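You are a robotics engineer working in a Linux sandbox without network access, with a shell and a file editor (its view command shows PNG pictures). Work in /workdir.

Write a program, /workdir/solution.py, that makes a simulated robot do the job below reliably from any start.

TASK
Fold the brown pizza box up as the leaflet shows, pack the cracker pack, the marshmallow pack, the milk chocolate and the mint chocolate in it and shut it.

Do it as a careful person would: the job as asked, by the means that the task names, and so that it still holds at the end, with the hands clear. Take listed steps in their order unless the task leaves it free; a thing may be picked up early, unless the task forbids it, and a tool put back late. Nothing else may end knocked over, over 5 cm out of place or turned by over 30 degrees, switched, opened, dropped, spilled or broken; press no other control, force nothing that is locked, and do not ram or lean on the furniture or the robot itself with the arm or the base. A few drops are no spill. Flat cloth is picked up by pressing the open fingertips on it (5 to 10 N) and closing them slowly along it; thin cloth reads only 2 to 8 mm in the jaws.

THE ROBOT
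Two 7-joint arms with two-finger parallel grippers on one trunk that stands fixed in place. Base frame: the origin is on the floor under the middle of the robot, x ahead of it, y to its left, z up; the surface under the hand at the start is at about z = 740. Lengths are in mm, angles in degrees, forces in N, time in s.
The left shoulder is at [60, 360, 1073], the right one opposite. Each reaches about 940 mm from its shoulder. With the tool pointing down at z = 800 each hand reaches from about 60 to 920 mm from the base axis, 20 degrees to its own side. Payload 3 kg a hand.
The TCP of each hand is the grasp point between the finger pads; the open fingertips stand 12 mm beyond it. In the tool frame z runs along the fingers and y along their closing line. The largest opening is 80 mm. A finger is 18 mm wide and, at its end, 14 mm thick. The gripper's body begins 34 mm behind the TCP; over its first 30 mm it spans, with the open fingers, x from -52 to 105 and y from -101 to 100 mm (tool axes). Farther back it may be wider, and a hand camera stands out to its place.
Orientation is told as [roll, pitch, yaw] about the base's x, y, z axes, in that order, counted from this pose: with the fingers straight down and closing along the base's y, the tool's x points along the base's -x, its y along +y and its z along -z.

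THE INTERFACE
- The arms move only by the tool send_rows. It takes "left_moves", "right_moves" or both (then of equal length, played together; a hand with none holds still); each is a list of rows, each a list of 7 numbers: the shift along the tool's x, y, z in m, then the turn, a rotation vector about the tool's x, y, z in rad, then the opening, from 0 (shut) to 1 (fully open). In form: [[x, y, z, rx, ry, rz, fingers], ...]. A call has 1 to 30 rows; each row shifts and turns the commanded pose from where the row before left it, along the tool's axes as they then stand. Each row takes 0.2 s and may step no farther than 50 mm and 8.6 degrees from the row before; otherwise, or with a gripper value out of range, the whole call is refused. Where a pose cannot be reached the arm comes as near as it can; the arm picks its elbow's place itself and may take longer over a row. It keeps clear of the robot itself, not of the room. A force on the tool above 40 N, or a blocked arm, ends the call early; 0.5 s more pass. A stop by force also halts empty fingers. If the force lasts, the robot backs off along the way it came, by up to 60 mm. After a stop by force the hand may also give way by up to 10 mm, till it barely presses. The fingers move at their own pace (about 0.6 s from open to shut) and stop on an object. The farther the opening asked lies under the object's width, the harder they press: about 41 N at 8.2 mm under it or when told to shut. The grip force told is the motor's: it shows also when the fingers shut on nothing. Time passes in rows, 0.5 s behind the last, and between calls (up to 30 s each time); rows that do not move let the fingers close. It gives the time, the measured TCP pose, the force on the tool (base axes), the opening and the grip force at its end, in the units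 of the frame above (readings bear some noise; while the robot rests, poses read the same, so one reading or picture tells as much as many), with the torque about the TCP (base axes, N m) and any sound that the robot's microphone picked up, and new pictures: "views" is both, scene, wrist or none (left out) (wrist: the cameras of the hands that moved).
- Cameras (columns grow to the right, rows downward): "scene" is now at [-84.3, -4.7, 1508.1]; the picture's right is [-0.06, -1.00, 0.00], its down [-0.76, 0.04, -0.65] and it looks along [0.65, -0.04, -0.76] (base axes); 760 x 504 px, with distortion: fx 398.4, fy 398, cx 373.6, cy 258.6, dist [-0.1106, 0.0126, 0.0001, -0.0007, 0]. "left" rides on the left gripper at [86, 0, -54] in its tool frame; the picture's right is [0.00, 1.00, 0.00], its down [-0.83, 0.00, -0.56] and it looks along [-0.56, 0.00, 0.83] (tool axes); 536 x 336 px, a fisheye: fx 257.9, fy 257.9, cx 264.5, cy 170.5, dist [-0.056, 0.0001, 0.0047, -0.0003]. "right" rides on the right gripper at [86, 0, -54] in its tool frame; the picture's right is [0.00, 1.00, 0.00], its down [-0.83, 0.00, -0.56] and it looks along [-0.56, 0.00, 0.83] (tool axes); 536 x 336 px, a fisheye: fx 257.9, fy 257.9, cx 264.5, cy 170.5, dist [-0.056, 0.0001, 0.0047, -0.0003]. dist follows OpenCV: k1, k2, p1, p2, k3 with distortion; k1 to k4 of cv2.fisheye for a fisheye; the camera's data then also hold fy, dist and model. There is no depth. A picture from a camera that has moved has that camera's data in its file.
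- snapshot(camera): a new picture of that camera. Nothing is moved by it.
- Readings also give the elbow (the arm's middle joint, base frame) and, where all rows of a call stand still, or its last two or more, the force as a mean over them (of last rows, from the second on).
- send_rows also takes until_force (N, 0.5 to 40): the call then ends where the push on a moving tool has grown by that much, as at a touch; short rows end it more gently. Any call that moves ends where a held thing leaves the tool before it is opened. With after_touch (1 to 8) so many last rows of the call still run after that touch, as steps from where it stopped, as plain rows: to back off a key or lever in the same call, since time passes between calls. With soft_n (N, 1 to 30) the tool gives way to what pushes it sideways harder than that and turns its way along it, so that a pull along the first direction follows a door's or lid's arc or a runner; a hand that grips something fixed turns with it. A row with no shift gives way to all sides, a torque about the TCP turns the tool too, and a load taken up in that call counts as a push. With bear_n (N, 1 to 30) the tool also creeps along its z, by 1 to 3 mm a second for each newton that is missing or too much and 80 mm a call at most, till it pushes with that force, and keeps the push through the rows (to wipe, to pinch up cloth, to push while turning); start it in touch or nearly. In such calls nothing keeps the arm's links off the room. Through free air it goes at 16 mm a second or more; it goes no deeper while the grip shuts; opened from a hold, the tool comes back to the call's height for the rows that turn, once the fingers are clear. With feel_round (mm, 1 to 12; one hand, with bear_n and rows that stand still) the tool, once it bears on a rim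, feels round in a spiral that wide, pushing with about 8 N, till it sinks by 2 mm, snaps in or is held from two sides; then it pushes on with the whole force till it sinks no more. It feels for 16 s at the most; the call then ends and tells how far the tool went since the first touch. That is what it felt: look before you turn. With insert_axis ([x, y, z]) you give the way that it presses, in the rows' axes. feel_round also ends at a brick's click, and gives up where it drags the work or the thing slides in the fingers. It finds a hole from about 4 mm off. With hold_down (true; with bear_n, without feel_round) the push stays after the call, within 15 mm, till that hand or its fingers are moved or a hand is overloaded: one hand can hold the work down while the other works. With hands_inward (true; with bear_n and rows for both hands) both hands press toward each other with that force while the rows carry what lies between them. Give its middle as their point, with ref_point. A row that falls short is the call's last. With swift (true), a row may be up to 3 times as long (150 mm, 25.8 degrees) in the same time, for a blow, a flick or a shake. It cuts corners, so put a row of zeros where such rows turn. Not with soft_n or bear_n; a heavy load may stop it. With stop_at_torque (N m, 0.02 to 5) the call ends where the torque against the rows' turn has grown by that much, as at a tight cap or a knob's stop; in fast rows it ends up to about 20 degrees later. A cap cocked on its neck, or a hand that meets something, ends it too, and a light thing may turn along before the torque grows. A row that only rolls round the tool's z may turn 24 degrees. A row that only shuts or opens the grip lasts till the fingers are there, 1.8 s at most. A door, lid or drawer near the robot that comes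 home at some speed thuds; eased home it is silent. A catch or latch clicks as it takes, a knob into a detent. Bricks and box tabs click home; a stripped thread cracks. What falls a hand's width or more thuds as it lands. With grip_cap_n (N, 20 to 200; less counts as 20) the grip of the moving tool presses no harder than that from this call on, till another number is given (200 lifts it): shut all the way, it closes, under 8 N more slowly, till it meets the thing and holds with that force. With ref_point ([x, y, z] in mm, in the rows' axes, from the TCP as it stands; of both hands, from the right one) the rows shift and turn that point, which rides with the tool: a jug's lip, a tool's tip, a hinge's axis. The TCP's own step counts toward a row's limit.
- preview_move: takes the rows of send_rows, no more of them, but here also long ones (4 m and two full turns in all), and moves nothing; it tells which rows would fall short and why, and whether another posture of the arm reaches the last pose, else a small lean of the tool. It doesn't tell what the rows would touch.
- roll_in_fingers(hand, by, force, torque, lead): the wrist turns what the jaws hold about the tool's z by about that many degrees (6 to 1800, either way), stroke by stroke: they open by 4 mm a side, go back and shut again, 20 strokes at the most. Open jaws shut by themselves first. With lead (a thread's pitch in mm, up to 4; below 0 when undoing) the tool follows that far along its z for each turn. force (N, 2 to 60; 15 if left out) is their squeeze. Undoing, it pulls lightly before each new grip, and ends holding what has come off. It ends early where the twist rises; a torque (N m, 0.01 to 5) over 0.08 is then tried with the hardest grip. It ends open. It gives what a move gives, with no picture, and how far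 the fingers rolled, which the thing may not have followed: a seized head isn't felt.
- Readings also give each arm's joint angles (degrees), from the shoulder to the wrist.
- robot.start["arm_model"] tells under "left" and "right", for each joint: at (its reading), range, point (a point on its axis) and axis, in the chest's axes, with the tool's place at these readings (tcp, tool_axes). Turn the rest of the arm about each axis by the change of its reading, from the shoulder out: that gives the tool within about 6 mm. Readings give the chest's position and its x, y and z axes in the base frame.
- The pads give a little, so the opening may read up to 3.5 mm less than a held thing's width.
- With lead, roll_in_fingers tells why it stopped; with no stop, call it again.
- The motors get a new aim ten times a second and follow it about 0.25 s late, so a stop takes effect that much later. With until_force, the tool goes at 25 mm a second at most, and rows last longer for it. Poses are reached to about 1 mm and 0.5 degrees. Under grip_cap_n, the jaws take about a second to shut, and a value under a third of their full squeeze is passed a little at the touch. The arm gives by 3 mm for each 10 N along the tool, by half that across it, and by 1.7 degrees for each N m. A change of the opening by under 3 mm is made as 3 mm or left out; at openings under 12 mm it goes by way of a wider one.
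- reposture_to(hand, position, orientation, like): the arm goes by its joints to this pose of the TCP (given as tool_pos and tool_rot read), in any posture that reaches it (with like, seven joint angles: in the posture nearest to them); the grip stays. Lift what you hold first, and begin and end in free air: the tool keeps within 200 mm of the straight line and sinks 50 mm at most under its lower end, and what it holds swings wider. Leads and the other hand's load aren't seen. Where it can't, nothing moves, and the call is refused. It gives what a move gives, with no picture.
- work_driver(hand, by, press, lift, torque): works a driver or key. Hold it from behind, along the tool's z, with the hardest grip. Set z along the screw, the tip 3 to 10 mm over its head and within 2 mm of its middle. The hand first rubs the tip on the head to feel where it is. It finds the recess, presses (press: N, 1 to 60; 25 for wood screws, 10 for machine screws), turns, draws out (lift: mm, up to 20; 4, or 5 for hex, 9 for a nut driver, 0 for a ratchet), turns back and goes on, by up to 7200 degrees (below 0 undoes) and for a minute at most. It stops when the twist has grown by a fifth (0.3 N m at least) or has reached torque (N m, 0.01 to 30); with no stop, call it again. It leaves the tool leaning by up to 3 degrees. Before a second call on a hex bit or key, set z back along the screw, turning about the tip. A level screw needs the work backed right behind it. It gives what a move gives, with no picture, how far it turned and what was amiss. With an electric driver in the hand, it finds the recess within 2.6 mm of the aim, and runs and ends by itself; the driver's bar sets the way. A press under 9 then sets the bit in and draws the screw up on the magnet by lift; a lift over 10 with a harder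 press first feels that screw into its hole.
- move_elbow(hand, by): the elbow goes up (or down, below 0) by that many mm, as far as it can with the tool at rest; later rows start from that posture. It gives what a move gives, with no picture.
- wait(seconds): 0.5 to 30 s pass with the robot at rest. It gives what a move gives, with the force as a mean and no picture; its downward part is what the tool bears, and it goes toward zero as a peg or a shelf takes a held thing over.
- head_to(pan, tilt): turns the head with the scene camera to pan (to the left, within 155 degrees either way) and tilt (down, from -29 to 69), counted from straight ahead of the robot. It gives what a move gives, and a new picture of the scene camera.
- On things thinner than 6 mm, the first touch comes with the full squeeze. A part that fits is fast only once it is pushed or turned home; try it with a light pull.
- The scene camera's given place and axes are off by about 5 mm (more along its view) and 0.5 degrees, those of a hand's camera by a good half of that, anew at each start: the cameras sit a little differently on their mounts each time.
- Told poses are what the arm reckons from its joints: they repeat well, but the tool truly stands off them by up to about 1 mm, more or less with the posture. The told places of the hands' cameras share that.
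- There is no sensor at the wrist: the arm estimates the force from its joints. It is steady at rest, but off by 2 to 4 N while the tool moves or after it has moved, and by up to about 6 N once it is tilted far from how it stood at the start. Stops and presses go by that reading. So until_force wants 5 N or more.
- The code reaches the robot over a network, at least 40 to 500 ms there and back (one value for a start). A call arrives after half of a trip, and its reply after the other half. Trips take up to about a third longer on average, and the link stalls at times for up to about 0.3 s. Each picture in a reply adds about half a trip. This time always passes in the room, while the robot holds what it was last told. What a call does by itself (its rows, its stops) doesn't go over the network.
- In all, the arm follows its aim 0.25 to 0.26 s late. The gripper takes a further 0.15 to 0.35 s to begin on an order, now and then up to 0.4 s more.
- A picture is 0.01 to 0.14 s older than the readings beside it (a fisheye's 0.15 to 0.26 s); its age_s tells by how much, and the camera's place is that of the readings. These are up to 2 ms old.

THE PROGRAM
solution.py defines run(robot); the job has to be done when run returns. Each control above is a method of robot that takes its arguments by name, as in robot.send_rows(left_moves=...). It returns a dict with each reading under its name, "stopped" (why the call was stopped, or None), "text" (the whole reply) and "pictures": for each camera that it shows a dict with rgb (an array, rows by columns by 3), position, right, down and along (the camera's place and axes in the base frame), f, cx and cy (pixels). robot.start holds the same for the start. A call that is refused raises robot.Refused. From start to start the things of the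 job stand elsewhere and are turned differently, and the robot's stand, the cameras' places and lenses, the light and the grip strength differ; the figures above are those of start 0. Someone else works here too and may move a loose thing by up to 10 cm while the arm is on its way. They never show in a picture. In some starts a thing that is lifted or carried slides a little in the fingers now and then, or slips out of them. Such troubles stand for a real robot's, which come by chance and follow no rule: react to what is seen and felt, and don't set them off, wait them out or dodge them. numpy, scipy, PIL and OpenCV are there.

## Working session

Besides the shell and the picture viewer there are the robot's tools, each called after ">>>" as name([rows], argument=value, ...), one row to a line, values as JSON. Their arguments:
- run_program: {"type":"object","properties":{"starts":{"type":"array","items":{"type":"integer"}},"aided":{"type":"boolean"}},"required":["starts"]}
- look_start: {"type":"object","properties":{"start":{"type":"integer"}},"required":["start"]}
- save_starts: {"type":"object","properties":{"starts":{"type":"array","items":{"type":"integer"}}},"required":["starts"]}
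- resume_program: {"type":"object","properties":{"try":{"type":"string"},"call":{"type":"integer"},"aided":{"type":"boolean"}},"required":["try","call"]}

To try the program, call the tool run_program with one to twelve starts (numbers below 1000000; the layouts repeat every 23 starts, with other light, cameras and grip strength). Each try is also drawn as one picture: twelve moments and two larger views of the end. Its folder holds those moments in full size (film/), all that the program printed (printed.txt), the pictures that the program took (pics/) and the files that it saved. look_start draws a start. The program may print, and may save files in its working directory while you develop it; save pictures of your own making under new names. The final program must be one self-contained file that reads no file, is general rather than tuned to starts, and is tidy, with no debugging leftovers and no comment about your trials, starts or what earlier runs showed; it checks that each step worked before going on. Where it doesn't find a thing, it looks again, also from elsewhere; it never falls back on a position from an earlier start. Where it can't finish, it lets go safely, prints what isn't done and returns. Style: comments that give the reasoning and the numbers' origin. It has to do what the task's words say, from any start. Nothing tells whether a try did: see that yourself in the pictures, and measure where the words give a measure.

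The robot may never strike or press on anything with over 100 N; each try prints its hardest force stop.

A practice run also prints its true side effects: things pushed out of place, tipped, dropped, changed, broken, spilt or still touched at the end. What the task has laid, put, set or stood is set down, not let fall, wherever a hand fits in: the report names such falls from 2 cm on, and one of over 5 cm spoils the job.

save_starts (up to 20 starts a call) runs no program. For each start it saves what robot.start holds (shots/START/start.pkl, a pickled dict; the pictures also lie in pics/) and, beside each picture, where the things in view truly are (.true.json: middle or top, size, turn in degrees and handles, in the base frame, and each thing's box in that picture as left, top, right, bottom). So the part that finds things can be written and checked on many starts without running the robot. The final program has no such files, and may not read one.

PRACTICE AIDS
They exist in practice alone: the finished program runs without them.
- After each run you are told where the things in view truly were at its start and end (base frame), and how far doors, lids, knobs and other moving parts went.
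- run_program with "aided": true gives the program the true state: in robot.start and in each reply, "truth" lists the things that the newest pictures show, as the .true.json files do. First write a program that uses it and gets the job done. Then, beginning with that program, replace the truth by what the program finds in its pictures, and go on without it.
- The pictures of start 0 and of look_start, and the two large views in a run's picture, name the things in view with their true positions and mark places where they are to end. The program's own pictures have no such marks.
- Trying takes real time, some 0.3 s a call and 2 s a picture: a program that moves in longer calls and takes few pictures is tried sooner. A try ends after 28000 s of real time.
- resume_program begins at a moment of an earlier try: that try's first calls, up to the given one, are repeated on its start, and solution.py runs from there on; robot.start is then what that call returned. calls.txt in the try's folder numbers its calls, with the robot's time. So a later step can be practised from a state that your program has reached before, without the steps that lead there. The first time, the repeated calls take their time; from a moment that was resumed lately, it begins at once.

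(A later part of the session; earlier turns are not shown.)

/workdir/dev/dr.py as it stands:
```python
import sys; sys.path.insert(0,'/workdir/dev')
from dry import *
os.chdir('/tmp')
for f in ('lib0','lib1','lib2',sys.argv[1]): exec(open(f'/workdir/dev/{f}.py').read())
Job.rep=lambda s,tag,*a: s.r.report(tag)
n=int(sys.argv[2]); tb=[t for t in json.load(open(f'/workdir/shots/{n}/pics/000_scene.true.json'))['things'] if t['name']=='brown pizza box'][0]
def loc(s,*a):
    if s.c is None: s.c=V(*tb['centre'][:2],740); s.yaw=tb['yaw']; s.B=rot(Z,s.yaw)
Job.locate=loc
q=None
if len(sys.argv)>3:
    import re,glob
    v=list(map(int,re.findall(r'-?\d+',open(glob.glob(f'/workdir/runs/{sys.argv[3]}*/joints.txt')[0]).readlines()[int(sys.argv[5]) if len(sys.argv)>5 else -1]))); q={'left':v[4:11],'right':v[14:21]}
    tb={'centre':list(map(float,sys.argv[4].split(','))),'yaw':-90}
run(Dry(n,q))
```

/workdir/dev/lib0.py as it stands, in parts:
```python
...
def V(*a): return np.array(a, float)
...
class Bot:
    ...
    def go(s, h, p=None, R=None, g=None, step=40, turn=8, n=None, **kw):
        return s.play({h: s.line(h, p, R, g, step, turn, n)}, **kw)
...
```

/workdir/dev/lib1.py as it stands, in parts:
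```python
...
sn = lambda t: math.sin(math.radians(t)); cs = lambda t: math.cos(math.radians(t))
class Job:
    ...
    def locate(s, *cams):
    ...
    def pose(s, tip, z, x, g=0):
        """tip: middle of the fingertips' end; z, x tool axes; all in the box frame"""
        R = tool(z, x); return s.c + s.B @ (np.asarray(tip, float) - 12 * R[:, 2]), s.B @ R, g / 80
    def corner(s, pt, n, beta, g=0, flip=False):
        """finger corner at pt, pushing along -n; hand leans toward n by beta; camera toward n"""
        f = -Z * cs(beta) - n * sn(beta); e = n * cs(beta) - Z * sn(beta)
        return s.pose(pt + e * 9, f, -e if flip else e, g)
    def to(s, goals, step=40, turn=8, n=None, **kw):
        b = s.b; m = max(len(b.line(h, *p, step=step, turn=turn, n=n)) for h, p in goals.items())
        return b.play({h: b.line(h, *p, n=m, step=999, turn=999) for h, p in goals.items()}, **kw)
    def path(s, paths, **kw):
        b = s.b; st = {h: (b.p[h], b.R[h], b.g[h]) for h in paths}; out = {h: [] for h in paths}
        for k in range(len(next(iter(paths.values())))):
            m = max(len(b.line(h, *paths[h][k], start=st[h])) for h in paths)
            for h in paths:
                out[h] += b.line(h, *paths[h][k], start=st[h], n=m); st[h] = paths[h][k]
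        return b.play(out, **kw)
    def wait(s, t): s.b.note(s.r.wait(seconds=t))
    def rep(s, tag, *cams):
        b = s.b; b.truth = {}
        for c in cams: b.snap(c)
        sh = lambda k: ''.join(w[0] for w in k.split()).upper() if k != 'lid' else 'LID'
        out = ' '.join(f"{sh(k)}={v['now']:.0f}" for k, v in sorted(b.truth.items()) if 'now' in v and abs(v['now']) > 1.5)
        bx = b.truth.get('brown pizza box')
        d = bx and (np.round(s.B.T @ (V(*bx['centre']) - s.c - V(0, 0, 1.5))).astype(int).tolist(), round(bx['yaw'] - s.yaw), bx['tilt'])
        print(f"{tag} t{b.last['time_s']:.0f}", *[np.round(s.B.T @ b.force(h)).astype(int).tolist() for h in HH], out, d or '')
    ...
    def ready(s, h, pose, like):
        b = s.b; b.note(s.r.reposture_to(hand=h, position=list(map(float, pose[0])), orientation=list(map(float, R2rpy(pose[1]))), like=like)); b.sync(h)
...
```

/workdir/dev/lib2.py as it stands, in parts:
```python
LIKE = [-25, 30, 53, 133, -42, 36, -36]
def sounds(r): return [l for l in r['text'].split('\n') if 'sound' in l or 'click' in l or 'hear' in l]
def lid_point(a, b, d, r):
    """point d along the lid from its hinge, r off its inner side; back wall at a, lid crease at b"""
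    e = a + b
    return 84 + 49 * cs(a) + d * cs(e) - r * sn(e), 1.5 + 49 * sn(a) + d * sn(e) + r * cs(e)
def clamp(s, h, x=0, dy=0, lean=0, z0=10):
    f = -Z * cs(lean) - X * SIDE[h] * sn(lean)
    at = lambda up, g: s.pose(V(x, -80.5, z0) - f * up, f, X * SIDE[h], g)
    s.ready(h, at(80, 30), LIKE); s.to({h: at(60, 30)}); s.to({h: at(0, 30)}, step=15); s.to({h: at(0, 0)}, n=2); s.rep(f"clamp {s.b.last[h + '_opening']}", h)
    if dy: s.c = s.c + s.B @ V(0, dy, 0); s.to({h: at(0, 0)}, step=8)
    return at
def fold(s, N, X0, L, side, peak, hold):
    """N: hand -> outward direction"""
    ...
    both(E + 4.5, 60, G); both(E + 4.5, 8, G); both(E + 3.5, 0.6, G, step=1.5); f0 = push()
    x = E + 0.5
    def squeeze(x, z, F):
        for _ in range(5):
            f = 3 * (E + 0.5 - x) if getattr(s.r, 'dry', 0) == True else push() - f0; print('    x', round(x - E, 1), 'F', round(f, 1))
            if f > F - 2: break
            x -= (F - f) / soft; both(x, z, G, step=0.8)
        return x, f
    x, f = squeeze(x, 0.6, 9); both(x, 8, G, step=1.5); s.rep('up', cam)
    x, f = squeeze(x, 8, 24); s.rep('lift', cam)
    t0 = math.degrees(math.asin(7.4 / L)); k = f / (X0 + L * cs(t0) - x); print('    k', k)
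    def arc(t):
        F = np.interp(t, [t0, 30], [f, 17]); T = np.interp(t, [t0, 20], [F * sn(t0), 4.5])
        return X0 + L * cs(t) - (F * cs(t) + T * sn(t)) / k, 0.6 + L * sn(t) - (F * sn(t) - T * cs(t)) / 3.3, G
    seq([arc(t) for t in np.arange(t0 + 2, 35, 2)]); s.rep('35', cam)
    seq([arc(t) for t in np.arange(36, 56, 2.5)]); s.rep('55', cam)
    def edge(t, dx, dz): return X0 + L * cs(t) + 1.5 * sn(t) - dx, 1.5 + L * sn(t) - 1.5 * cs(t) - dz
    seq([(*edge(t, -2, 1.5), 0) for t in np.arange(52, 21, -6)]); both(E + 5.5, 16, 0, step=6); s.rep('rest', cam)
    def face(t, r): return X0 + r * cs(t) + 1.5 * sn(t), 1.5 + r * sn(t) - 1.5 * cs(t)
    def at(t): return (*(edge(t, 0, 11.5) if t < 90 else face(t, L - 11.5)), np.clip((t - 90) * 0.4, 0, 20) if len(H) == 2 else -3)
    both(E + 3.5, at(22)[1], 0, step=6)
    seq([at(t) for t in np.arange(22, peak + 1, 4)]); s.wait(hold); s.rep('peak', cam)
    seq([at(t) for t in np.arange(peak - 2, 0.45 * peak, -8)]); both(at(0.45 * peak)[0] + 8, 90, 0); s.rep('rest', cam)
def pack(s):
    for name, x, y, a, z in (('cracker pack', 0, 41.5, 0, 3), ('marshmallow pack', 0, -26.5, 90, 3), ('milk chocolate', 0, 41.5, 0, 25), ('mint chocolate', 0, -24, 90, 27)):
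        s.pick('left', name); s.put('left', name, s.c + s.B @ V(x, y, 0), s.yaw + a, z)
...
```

View /tmp/a.png

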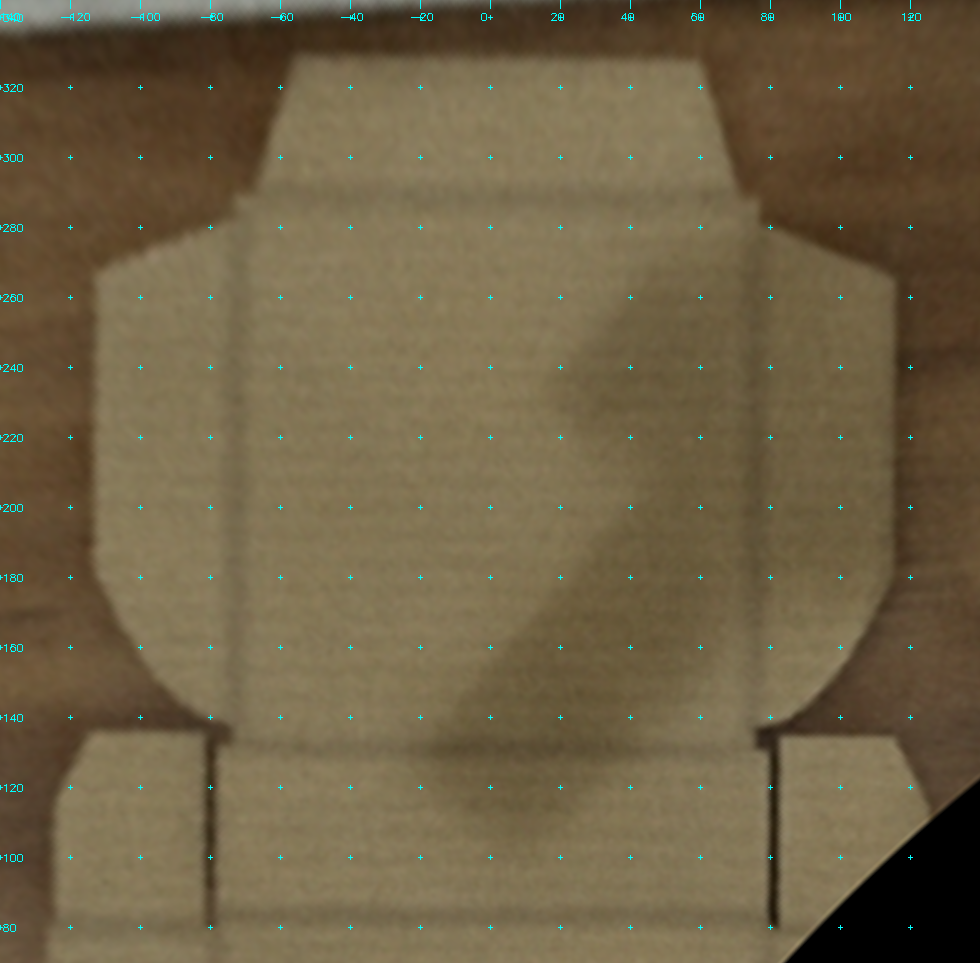

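```bash
cd /workdir
cat >> dev/lib2.py <<'E'
def crease_back(s, h='right', f=72):
    def pinch(a, b, f, g=0, r=18):
        u = V(0, cs(a + b + f), sn(a + b + f))
        return s.pose(V(0, *lid_point(a, b, 159, 0)) + r * u, -u, X, g)
    s.path({h: [pinch(0, 0, 100, 30, 80)]}); s.to({h: pinch(0, 0, 100, 30)}, step=15); s.to({h: pinch(0, 0, 100)}, n=2); s.rep(f"pinch {s.b.last[h + '_opening']}", h)
    for p, q in (((0, 0, 100), (45, 0, 90)), ((45, 0, 90), (92, 0, f)), ((92, 0, f), (40, 2, 98))):
        s.path({h: [pinch(*k) for k in np.linspace(p, q, 12)[1:]]})
        if q[0] > 90: s.wait(2); s.rep(q, h, 'left')
    s.to({h: pinch(40, 2, 98, 30)}, n=2); s.to({h: pinch(40, 2, 98, 30, 70)}); s.rep('rest', h, 'scene')
def push_shut(s, held, h='right'):
    def behind(a, b, gap=0, d=148, lean=0):
        y, z = lid_point(a, b, 160.5, -1.5) if a + b < 90 else lid_point(a, b, d, -1.5)
        return s.corner(V(0, y + gap, z - 12.5 * (a + b < 90)), Y, lean)
    s.ready(h, s.corner(V(0, 230, 240), Y, 0), LIKE)
    s.path({h: [s.corner(V(0, 270, 200), Y, 0), s.corner(V(0, 270, 110), Y, 0), behind(34, 0, 4)]}); s.rep('behind', 'left')
    for p, q in (((34, 0), (80, 12)), ((80, 12), (88, 38))):
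        s.path({h: [behind(*k) for k in np.linspace(p, q, 12)[1:]]}); s.rep(q, 'left', 'scene')
    s.to({'left': held(0, 30)}, n=2); s.to({'left': held(90, 30)}); s.rep('free', 'left', 'scene')
    for p, q in (((88, 38), (88, 55)), ((88, 55), (88, 70)), ((88, 70), (88, 82)), ((88, 82), (90, 91))):
        r = s.path({h: [behind(*k, 0, 148 - 25 * (k[1] - 38) / 53) for k in np.linspace(p, q, 8)[1:]]}); s.rep(q, 'left', 'scene'); print(*sounds(r), end='')
    s.b.go(h, s.b.p[h] + Z * 80, step=10); s.rep('rest', 'left', 'scene'); s.wait(10); s.rep('rest', 'left', 'scene')
E
cat > dev/e21.py <<'E'
def run(robot):
    s = Job(robot); s.locate('left', 'scene'); b = s.b; print(s.c, s.yaw)
    s.things = {'cracker pack': dict(centre=[762, 230], yaw=-1), 'marshmallow pack': dict(centre=[484, 157], yaw=-56), 'milk chocolate': dict(centre=[621, 230], yaw=0), 'mint chocolate': dict(centre=[442, 52], yaw=-12)}
    fold(s, {'left': -X, 'right': X}, 74.5, 40, Y * 227, 150, 3)
    s.locate('scene', 'left'); print(s.c, s.yaw)
    held = clamp(s, 'left', 0, -25); s.locate('scene', 'left'); print(s.c, s.yaw)
    fold(s, {'right': Y}, 292, 40, 0 * X, 178, 4)
    s.to({'left': held(0, 30)}, n=2); s.to({'left': held(90, 30), 'right': s.pose(V(200, 250, 120), -Z, X)})
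    s.locate('scene', 'left'); print(s.c, s.yaw)
    pack(s)
    s.locate('scene', 'left'); print(s.c, s.yaw)
    held = clamp(s, 'left', -45, 0, 45, 35)
    crease_back(s); push_shut(s, held)
E
sed -i "s/print('    x', round(x - E, 1), 'F', round(f, 1))/pass/; s/; s.rep('up', cam)//; s/; s.rep('35', cam)//; s/; print('    k', k)//" dev/lib2.py
cat dev/lib0.py dev/lib1.py dev/lib2.py dev/e21.py > solution.py; python3 dev/dr.py e21 17 031 492,-104 2>&1 | grep -v '^    ' | cut -c1-160 | grep -v -e grip -e put
```

```text
[ 492. -104.  740.] -90
lift           t  12 gap   83 (16, 16, [[719, 11, 761], [719, -219, 761]]) err 0 lim 30l2 [7, 69, 36, 65, -45, 62, -42] [-12, 54, 29, 92, -42, 47, -52]
55             t  17 gap   58 (16, 16, [[719, -2, 782], [719, -206, 782]]) err 0 lim 30l2 [8, 68, 37, 63, -44, 65, -42] [-12, 52, 31, 92, -40, 49, -52]
rest           t  21 gap  113 (10, 10, [[719, 7, 783], [719, -215, 783]]) err 0 lim 32l2 [1, 67, 39, 72, -44, 56, -43] [-18, 53, 32, 94, -38, 44, -57]
peak           t  34 gap   60 (10, 10, [[719, -19, 782], [719, -189, 782]]) err 0 lim 25l2 [-3, 74, 47, 71, -38, 43, -50] [-25, 61, 43, 94, -30, 36, -66]
rest           t  38 gap   60 (10, 10, [[719, -20, 782], [719, -188, 782]]) err 0 lim 25l2 [1, 61, 42, 71, -41, 62, -44] [-19, 46, 37, 96, -34, 50, -58]
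[ 492. -104.  740.] -90
clamp 0.0      t  45 gap   31 (15, 23, [[412, -104, 842], [719, -212, 842]]) err 0 lim 38l2 [11, 47, 41, 114, -51, 38, -4] [-19, 46, 37, 96, -34, 50, -58]
[ 467. -104.  740.] -90
lift           t  61 gap   82 (16, 29, [[386, -104, 762], [810, -104, 753]]) err 0 lim 28r2 [12, 46, 41, 118, -52, 36, -1] [9, 66, 17, 63, -23, 48, 30]
55             t  66 gap   95 (16, 25, [[386, -104, 762], [786, -104, 782]]) err 0 lim 33r2 [12, 46, 41, 118, -52, 36, -1] [8, 61, 17, 69, -23, 47, 31]
rest           t  70 gap   55 (16, 29, [[386, -104, 762], [814, -104, 768]]) err 0 lim 22r2 [12, 46, 41, 118, -52, 36, -1] [12, 77, 18, 40, -19, 65, 24]
peak           t  85 gap   53 (16, 29, [[386, -104, 762], [812, -104, 756]]) err 0 lim 21r2 [12, 46, 41, 118, -52, 36, -1] [7, 57, 17, 81, -23, 42, 33]
rest           t  90 gap   74 (16, 25, [[386, -104, 762], [739, -104, 757]]) err 0 lim 39r2 [12, 46, 41, 118, -52, 36, -1] [7, 59, 20, 64, -19, 60, 28]
[ 467. -104.  740.] -90
[ 467. -104.  740.] -90
clamp 0.0      t 167 gap  126 (16, 24, [[443, -104, 853], [717, -304, 872]]) err 0 lim 10l6 [-7, 52, 40, 141, -34, -23, -40] [-28, 40, 37, 101, -31, 50, -67]
pinch 0.0      t 172 gap  151 (9, 23, [[386, -51, 783], [754, -104, 771]]) err 0 lim 10l6 [-7, 52, 40, 141, -34, -23, -40] [-2, 59, 28, 83, -43, 40, -45]
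(92, 0, 72)    t 181 gap   46 (10, 9, [[386, -51, 783], [515, -104, 958]]) err 0 lim 10l6 [-7, 52, 40, 141, -34, -23, -40] [28, 2, 11, 148, -131, 53, 67]
rest           t 186 gap   55 (10, 9, [[386, -51, 783], [532, -104, 959]]) err 0 lim 10l6 [-7, 52, 40, 141, -34, -23, -40] [20, 19, 2, 120, -112, 19, 37]
behind         t 191 gap   95 (8, 9, [[386, -51, 783], [706, -104, 992]]) err 0 lim 10l6 [-7, 52, 40, 141, -34, -23, -40] [-16, 61, 52, 79, -50, 64, -136]
(80, 12)       t 195 gap  136 (9, 17, [[386, -51, 783], [565, -104, 950]]) err 0 lim 10l6 [-7, 52, 40, 141, -34, -23, -40] [-41, 35, 73, 120, -41, 56, -126]
(88, 38)       t 198 gap   76 (14, 0, [[386, -51, 783], [476, -104, 923]]) err 0 lim 10l6 [-7, 52, 40, 141, -34, -23, -40] [-52, 29, 83, 136, -41, 47, -120]
free           t 200 gap   65 (8, 0, [[386, 13, 847], [476, -104, 923]]) err 0 lim 10l6 [-31, 44, 53, 151, -45, -15, -36] [-52, 29, 83, 136, -41, 47, -120]
(88, 55)       t 203 gap   41 (8, 0, [[386, 13, 847], [451, -104, 888]]) err 0 lim 18l6 [-31, 44, 53, 151, -45, -15, -36] [-48, 29, 78, 141, -45, 42, -115]
(88, 70)       t 205 gap   27 (6, 0, [[386, 13, 847], [439, -104, 854]]) err 0 lim 18l6 [-31, 44, 53, 151, -45, -15, -36] [-41, 30, 69, 142, -50, 38, -111]
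(88, 82)       t 207 gap   18 (19, 0, [[386, 13, 847], [437, -104, 826]]) err 0 lim 18l6 [-31, 44, 53, 151, -45, -15, -36] [-35, 32, 62, 141, -55, 35, -108]
(90, 91)       t 210 gap    6 (19, 0, [[386, 13, 847], [437, -104, 802]]) err 0 lim 18l6 [-31, 44, 53, 151, -45, -15, -36] [-30, 35, 57, 140, -60, 34, -104]
rest           t 212 gap   10 (19, 0, [[386, 13, 847], [437, -104, 812]]) err 0 lim 18l6 [-31, 44, 53, 151, -45, -15, -36] [-48, 27, 78, 143, -44, 40, -114]
rest           t 222 gap  999 (0, 0, None) err 0 lim 999 [-31, 44, 53, 151, -45, -15, -36] [-48, 27, 78, 143, -44, 40, -114]
```

```bash
cd /workdir; sed -i "s/s.to({'left': held(90, 30)}); s.rep('free', 'left', 'scene')/s.to({'left': held(160, 30)}); s.rep('free', 'left', 'scene')/" dev/lib2.py; cat dev/lib0.py dev/lib1.py dev/lib2.py dev/e21.py > solution.py; grep -c "held(160" solution.py
```

```text
1
```

>>> resume_program(try="032_start17", call=171, aided=true)

```text
start 17: the program ran to its end; ended at 453 s after 155 calls; force stops 1, the hardest at 48 N; side effects: smores lid is still touched; milk chocolate was let fall 2 cm into its place; picture: runs/037_start17/film.png
truly, at the start (base frame, mm): brown pizza box middle [447.0, -141.0, 741.0], turned -92.0 degrees; cracker pack middle [753.0, 64.0, 751.0], turned 23.0 degrees; brown pizza box inside top [449.0, -141.0, 743.0], turned -92.0 degrees; marshmallow pack middle [484.0, 157.0, 752.0], turned -56.0 degrees; milk chocolate middle [607.0, 43.0, 748.0], turned -151.0 degrees; mint chocolate middle [442.0, 52.0, 748.0], turned -12.0 degrees; brown pizza box right side middle [443.0, -244.0, 741.0], turned to 0.0 degrees (shut 90.0, open 0.0); brown pizza box right back ear middle [550.0, -248.0, 741.0], turned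 to 0.0 degrees (shut 90.0, open 0.0); brown pizza box back wall middle [555.0, -145.0, 741.0], turned to -0.0 degrees (shut 90.0, open 0.0); brown pizza box right front ear middle [333.0, -239.0, 741.0], turned to -0.0 degrees (shut 90.0, open 0.0); brown pizza box front wall middle [339.0, -136.0, 741.0], turned to -0.0 degrees (shut 90.0, open 0.0); brown pizza box right lid wing middle [657.0, -243.0, 741.0], turned to 0.0 degrees (shut 90.0, open 0.0); brown pizza box wall top middle [311.0, -135.0, 741.0], turned to -0.0 degrees (shut 90.0, open 0.0); brown pizza box left side middle [451.0, -38.0, 741.0], turned to 0.0 degrees (shut 90.0, open 0.0); brown pizza box lid middle [658.0, -150.0, 741.0], turned to 0.0 degrees (shut 90.0, open 0.0); brown pizza box inner wall middle [285.0, -134.0, 741.0], turned to -0.0 degrees (shut 90.0, open 0.0)
truly, at the end (base frame, mm): brown pizza box middle [445.0, -105.0, 741.0], turned -101.0 degrees; cracker pack middle [762.0, 229.0, 751.0], turned -1.0 degrees; brown pizza box inside top [447.0, -106.0, 743.0], turned -101.0 degrees; marshmallow pack middle [484.0, 157.0, 752.0], turned -56.0 degrees; milk chocolate middle [484.0, -112.0, 751.0], turned 76.0 degrees; mint chocolate middle [419.0, -98.0, 751.0], turned -14.0 degrees; brown pizza box lid flap middle [411.0, -99.0, 884.0], turned to 87.5 degrees (shut 90.0, open 0.0); brown pizza box lid middle [481.0, -112.0, 843.0], turned to 58.4 degrees (shut 90.0, open 0.0); brown pizza box right lid wing middle [452.0, -184.0, 832.0], turned to 86.6 degrees (shut 90.0, open 0.0); brown pizza box left lid wing middle [490.0, -22.0, 838.0], turned to 31.5 degrees (shut 90.0, open 0.0); brown pizza box wall top middle [365.0, -89.0, 789.0], turned to 90.7 degrees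 (shut 90.0, open 0.0); brown pizza box right side middle [430.0, -183.0, 766.0], turned to 89.2 degrees (shut 90.0, open 0.0); brown pizza box left front ear middle [375.0, -40.0, 766.0], turned to 89.6 degrees (shut 90.0, open 0.0); brown pizza box front wall middle [362.0, -89.0, 766.0], turned to 89.4 degrees (shut 90.0, open 0.0); brown pizza box left side middle [460.0, -27.0, 766.0], turned to 89.2 degrees (shut 90.0, open 0.0); brown pizza box back wall middle [532.0, -122.0, 765.0], turned to 77.9 degrees (shut 90.0, open 0.0)
truly, parts that move: brown pizza box right side turns from 90 (shut) to 0 (open) degrees: 0 at the start, 0 to 89.2 on the way, 89.2 at the end; brown pizza box right back ear turns from 90 (shut) to 0 (open) degrees: 0 at the start, 0 to 91.4 on the way, 88.7 at the end; brown pizza box back wall turns from 90 (shut) to 0 (open) degrees: -0 at the start, -0.1 to 90.6 on the way, 77.9 at the end; brown pizza box right front ear turns from 90 (shut) to 0 (open) degrees: -0 at the start, -0 to -0 on the way, -0 at the end; brown pizza box front wall turns from 90 (shut) to 0 (open) degrees: -0 at the start, -0 to 90.5 on the way, 89.4 at the end; brown pizza box right lid wing turns from 90 (shut) to 0 (open) degrees: 0 at the start, 0 to 151 on the way, 86.6 at the end; brown pizza box wall top turns from 90 (shut) to 0 (open) degrees: -0 at the start, -0 to 90.7 on the way, 90.7 at the end; brown pizza box left side turns from 90 (shut) to 0 (open) degrees: 0 at the start, 0 to 89.2 on the way, 89.2 at the end
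-2] FW=90 IW=94 LFE=90 LLW=79 LS=89 LF=102 RLW=86 RS=89 WT=86 ([1, 1, 0], 0, 0)
[ 466. -109.  740.] -89.29768035598792
   grip cracker pack 54.6 10.4
   STOP row 4 (left hand): the held thing left the tool; the commanded pose is now the measured one 
put cracker pack t341 [-1, 0, 2] [0, -1, -2]  
   grip marshmallow pack 51.5 9.9
   STOP row 4 (left hand): the held thing left the tool; the commanded pose is now the measured one 
put marshmallow pack t355 [-2, -1, 2] [0, 0, -1]  
   grip milk chocolate 29.3 22.2
put milk chocolate t371 [-2, 1, 2] [-1, 0, -1]  
   grip mint chocolate 29.3 21.3
put mint chocolate t385 [-1, -1, 1] [0, 0, -1]  
[ 466. -109.  740.] -89.29768035598792
clamp 9.5 t395 [0, 0, 0] [0, 0, -1] FW=90 LFE=90 LLW=79 LS=89 LF=102 RLW=86 RS=89 WT=86 ([-3, 0, 0], -1, 0)
pinch 2.9 t400 [-3, -8, 2] [0, 7, -1] FW=90 LBE=87 LFE=90 LLW=79 LS=89 LF=100 RLW=86 RS=89 WT=85 ([-2, -5, 0], -1, 0)
(92, 0, 72) t409 [1, -3, 2] [-3, 1, -2] FW=90 LBE=88 LFE=90 LLW=79 LS=89 LID=32 LF=60 RLW=86 RS=89 WT=86 ([-3, 1, 2], -1, 2)
rest t415 [-2, -3, 2] [-1, 0, 0] FW=90 LBE=87 LFE=90 LLW=79 LS=89 LID=15 LF=91 RLW=86 RS=89 WT=86 ([-3, 0, 0], -1, 0)
behind t422 [-1, 0, 1] [1, 0, -2] FW=90 LBE=87 LFE=90 LLW=66 LS=89 LID=15 LF=91 RLW=86 RS=89 WT=86 ([-3, 1, 0], -1, 0)
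(80, 12) t424 [0, 0, 1] [1, 0, -2] FW=90 LBE=88 LFE=90 LLW=66 LS=89 LID=31 LF=91 RLW=86 RS=89 WT=86 ([-3, 0, 0], -1, 0)
(88, 38) t428 [-5, -4, 1] [4, 4, 7] FW=90 LBE=88 LFE=90 LLW=52 LS=89 LID=48 LF=91 RLW=86 RS=89 WT=86 ([1, -2, 4], -4, 3)
free t431 [-1, -1, 0] [1, 1, -2] BW=82 LBE=89 LFE=90 LLW=63 LS=89 LID=41 LF=91 RBE=89 RLW=86 WT=85 ([-3, -15, 0], -12, 0)
(88, 55) t433 [-1, -2, 0] [-1, 6, 14] BW=90 FW=89 LLW=59 LS=88 LID=44 LF=91 RBE=90 RLW=86 RS=89 WT=85 ([-3, -15, 0], -12, 0)
(88, 70) t436 [0, -2, 1] [-1, 0, 2] BW=91 FW=89 LBE=91 LLW=22 LS=89 LID=64 LF=91 RBE=91 RLW=87 RS=89 WT=85 ([-2, -16, 0], -12, 0)
(88, 82) t438 [0, -2, 1] [3, 0, 12] BW=90 FW=89 LFE=90 LLW=8 LS=89 LID=75 LF=90 RBE=90 RLW=87 RS=89 WT=85 ([-2, -15, 0], -12, 0)
   STOP row 5 (right hand): F passed its limit at 48 N (); the commanded pose is now the measured one 
(90, 91) t440 [-1, -2, 1] [1, 0, 2] BW=88 FW=89 LFE=90 LLW=7 LS=89 LID=78 LF=87 RBE=89 RLW=87 RS=89 WT=91 ([-3, -16, 0], -12, 0)
rest t442 [-1, -2, 1] [1, 0, -1] BW=78 FW=89 LFE=90 LLW=32 LS=89 LID=58 LF=87 RBE=89 RLW=87 RS=89 WT=91 ([-4, -21, 0], -12, 0)
rest t453 [-1, -2, 1] [0, 0, 0] BW=78 FW=89 LFE=90 LLW=32 LS=89 LID=58 LF=88 RLW=87 RS=89 WT=91 ([-4, -21, 0], -12, 0)
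```

```bash
cd /workdir; ls; ls dev; cat dev/lib0.py
```

```text
dev
pics
runs
shots
solution.py
start0
dr.py
dry.py
e1.py
e10.py
e11.py
e12.py
e13.py
e14.py
e15.py
e16.py
e17.py
e18.py
e19.py
e2.py
e20.py
e21.py
e3.py
e4.py
e5.py
e6.py
e7.py
e8.py
e9.py
k1.py
k2.py
kin.py
lib0.py
lib1.py
lib2.py
mont.py
top.py
viz.py
import json, math, time
import numpy as np, cv2
from scipy.spatial.transform import Rotation as Rot
from PIL import Image
np.set_printoptions(precision=1, suppress=True, linewidth=160)
R0 = np.diag([-1.0, 1.0, -1.0])
def rot(axis, deg):
    a = np.asarray(axis, float)
    return Rot.from_rotvec(a / np.linalg.norm(a) * math.radians(deg)).as_matrix()
X, Y, Z = np.eye(3)
def rpy2R(r): return Rot.from_euler('xyz', r, degrees=True).as_matrix() @ R0
def R2rpy(R): return Rot.from_matrix(R @ R0.T).as_euler('xyz', degrees=True)
def V(*a): return np.array(a, float)
def unit(v): return np.asarray(v, float) / np.linalg.norm(v)
class Bot:
    def __init__(s, robot):
        s.r = robot; s.last = robot.start; s.p = {}; s.R = {}; s.g = {}
        s.truth = {}
        s.note(robot.start)
        for h in ('left', 'right'):
            s.sync(h); s.g[h] = min(1, s.last[h + '_opening'] / 80)
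    def note(s, rep):
        for t in rep.get('truth', []) or []:
            s.truth[t['name'].replace('brown pizza box ', '')] = t
        if 'left_tool_pos' in rep:
            s.last = rep
            with open('joints.txt', 'a') as f: print(round(rep['time_s']), *[np.round(rep[h + k]).astype(int).tolist() for h in ('left', 'right') for k in ('_tool_pos', '_joint angles')], file=f)
        return rep
    def pos(s, h): return np.array(s.last[h + '_tool_pos'], float)
    def ori(s, h): return rpy2R(s.last[h + '_tool_rot'])
    def force(s, h): return np.array(s.last[h + '_contact_force'], float)
    def sync(s, h): s.p[h] = s.pos(h); s.R[h] = s.ori(h)
    def line(s, h, p=None, R=None, g=None, step=40, turn=8, n=None, start=None):
        p0, Ra, g0 = start or (s.p[h], s.R[h], s.g[h])
        p = p0 if p is None else np.asarray(p, float); R = Ra if R is None else R; g = g0 if g is None else g
        rv = Rot.from_matrix(Ra.T @ R).as_rotvec()
        m = max(1, math.ceil(np.linalg.norm(p - p0) / step), math.ceil(math.degrees(np.linalg.norm(rv)) / turn), n or 1)
        return [(p0 + (p - p0) * k / m, Ra @ Rot.from_rotvec(rv * k / m).as_matrix(), g) for k in range(1, m + 1)]
    def rows(s, h, path):
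        p, R = s.p[h], s.R[h]; out = []
        for q, Q, g in path:
            out.append([*map(float, R.T @ (q - p) / 1000), *map(float, Rot.from_matrix(R.T @ Q).as_rotvec()), float(np.clip(g, 0, 1))])
            p, R = q, Q
        return out
    def play(s, paths, **kw):
        n = max(len(v) for v in paths.values())
        paths = {h: list(v) + [v[-1]] * (n - len(v)) for h, v in paths.items()}
        views = kw.pop('views', None)
        for i in range(0, n, 30):
            args = {h + '_moves': s.rows(h, v[i:i + 30]) for h, v in paths.items()}
            if views and i + 30 >= n: args['views'] = views
            rep = s.note(s.r.send_rows(**args, **kw))
            for h, v in paths.items():
                s.p[h], s.R[h], s.g[h] = v[i:i + 30][-1]
            if rep['stopped']:
                print('   STOP', rep['stopped'].replace('the readings are from after the stop','').replace('the force on the tool','F')[11:200], rep['text'] if 'right hand' in rep['stopped'] and 'right' not in paths else '')
                for h in paths: s.sync(h)
                break
            off = max(np.linalg.norm(s.pos(h) - s.p[h]) for h in paths)
            if 'short' in rep['text'] or 'now the measured' in rep['text'] or off > 14:
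                print('   SHORT', round(off), [l[:230] for l in rep['text'].split('\n') if 'short' in l or 'measured' in l])
                for h in paths: s.sync(h)
        return rep
    def go(s, h, p=None, R=None, g=None, step=40, turn=8, n=None, **kw):
        return s.play({h: s.line(h, p, R, g, step, turn, n)}, **kw)
    def snap(s, cam): return s.note(s.r.snapshot(camera=cam))['pictures'][cam]
CAM_P = V(86, 0, -54)
CAM_R = np.array([[0, 1, 0], [-0.8263, 0, -0.5632], [-0.5632, 0, 0.8263]]).T
def cam_pose(c, along, down):
    a = unit(along); d = unit(down - a * (a @ down)); r = np.cross(d, a)
    R = np.array([r, d, a]).T @ CAM_R.T
    u, _, vt = np.linalg.svd(R); R = u @ vt
    return c - R @ CAM_P, R
def tool(z, x):
    z = unit(z); x = unit(x - z * (z @ x)); return np.array([x, np.cross(z, x), z]).T
def angles(b, *cams):
    b.truth = {}
    for c in cams or ('scene',): b.snap(c)
    out = {k: v['now'] for k, v in b.truth.items() if 'now' in v and abs(v['now']) > 0.5}
    bx = b.truth.get('brown pizza box')
    print('    T', round(b.last['time_s']), out, bx and (bx['centre'], bx['yaw'], bx['tilt']))
def touch(b, h, depth=15, f=6):
    rep = b.go(h, b.p[h] - Z * depth, step=2, until_force=f)
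    print('   touch', h, b.pos(h), b.force(h), bool(rep['stopped']))
    return rep
```

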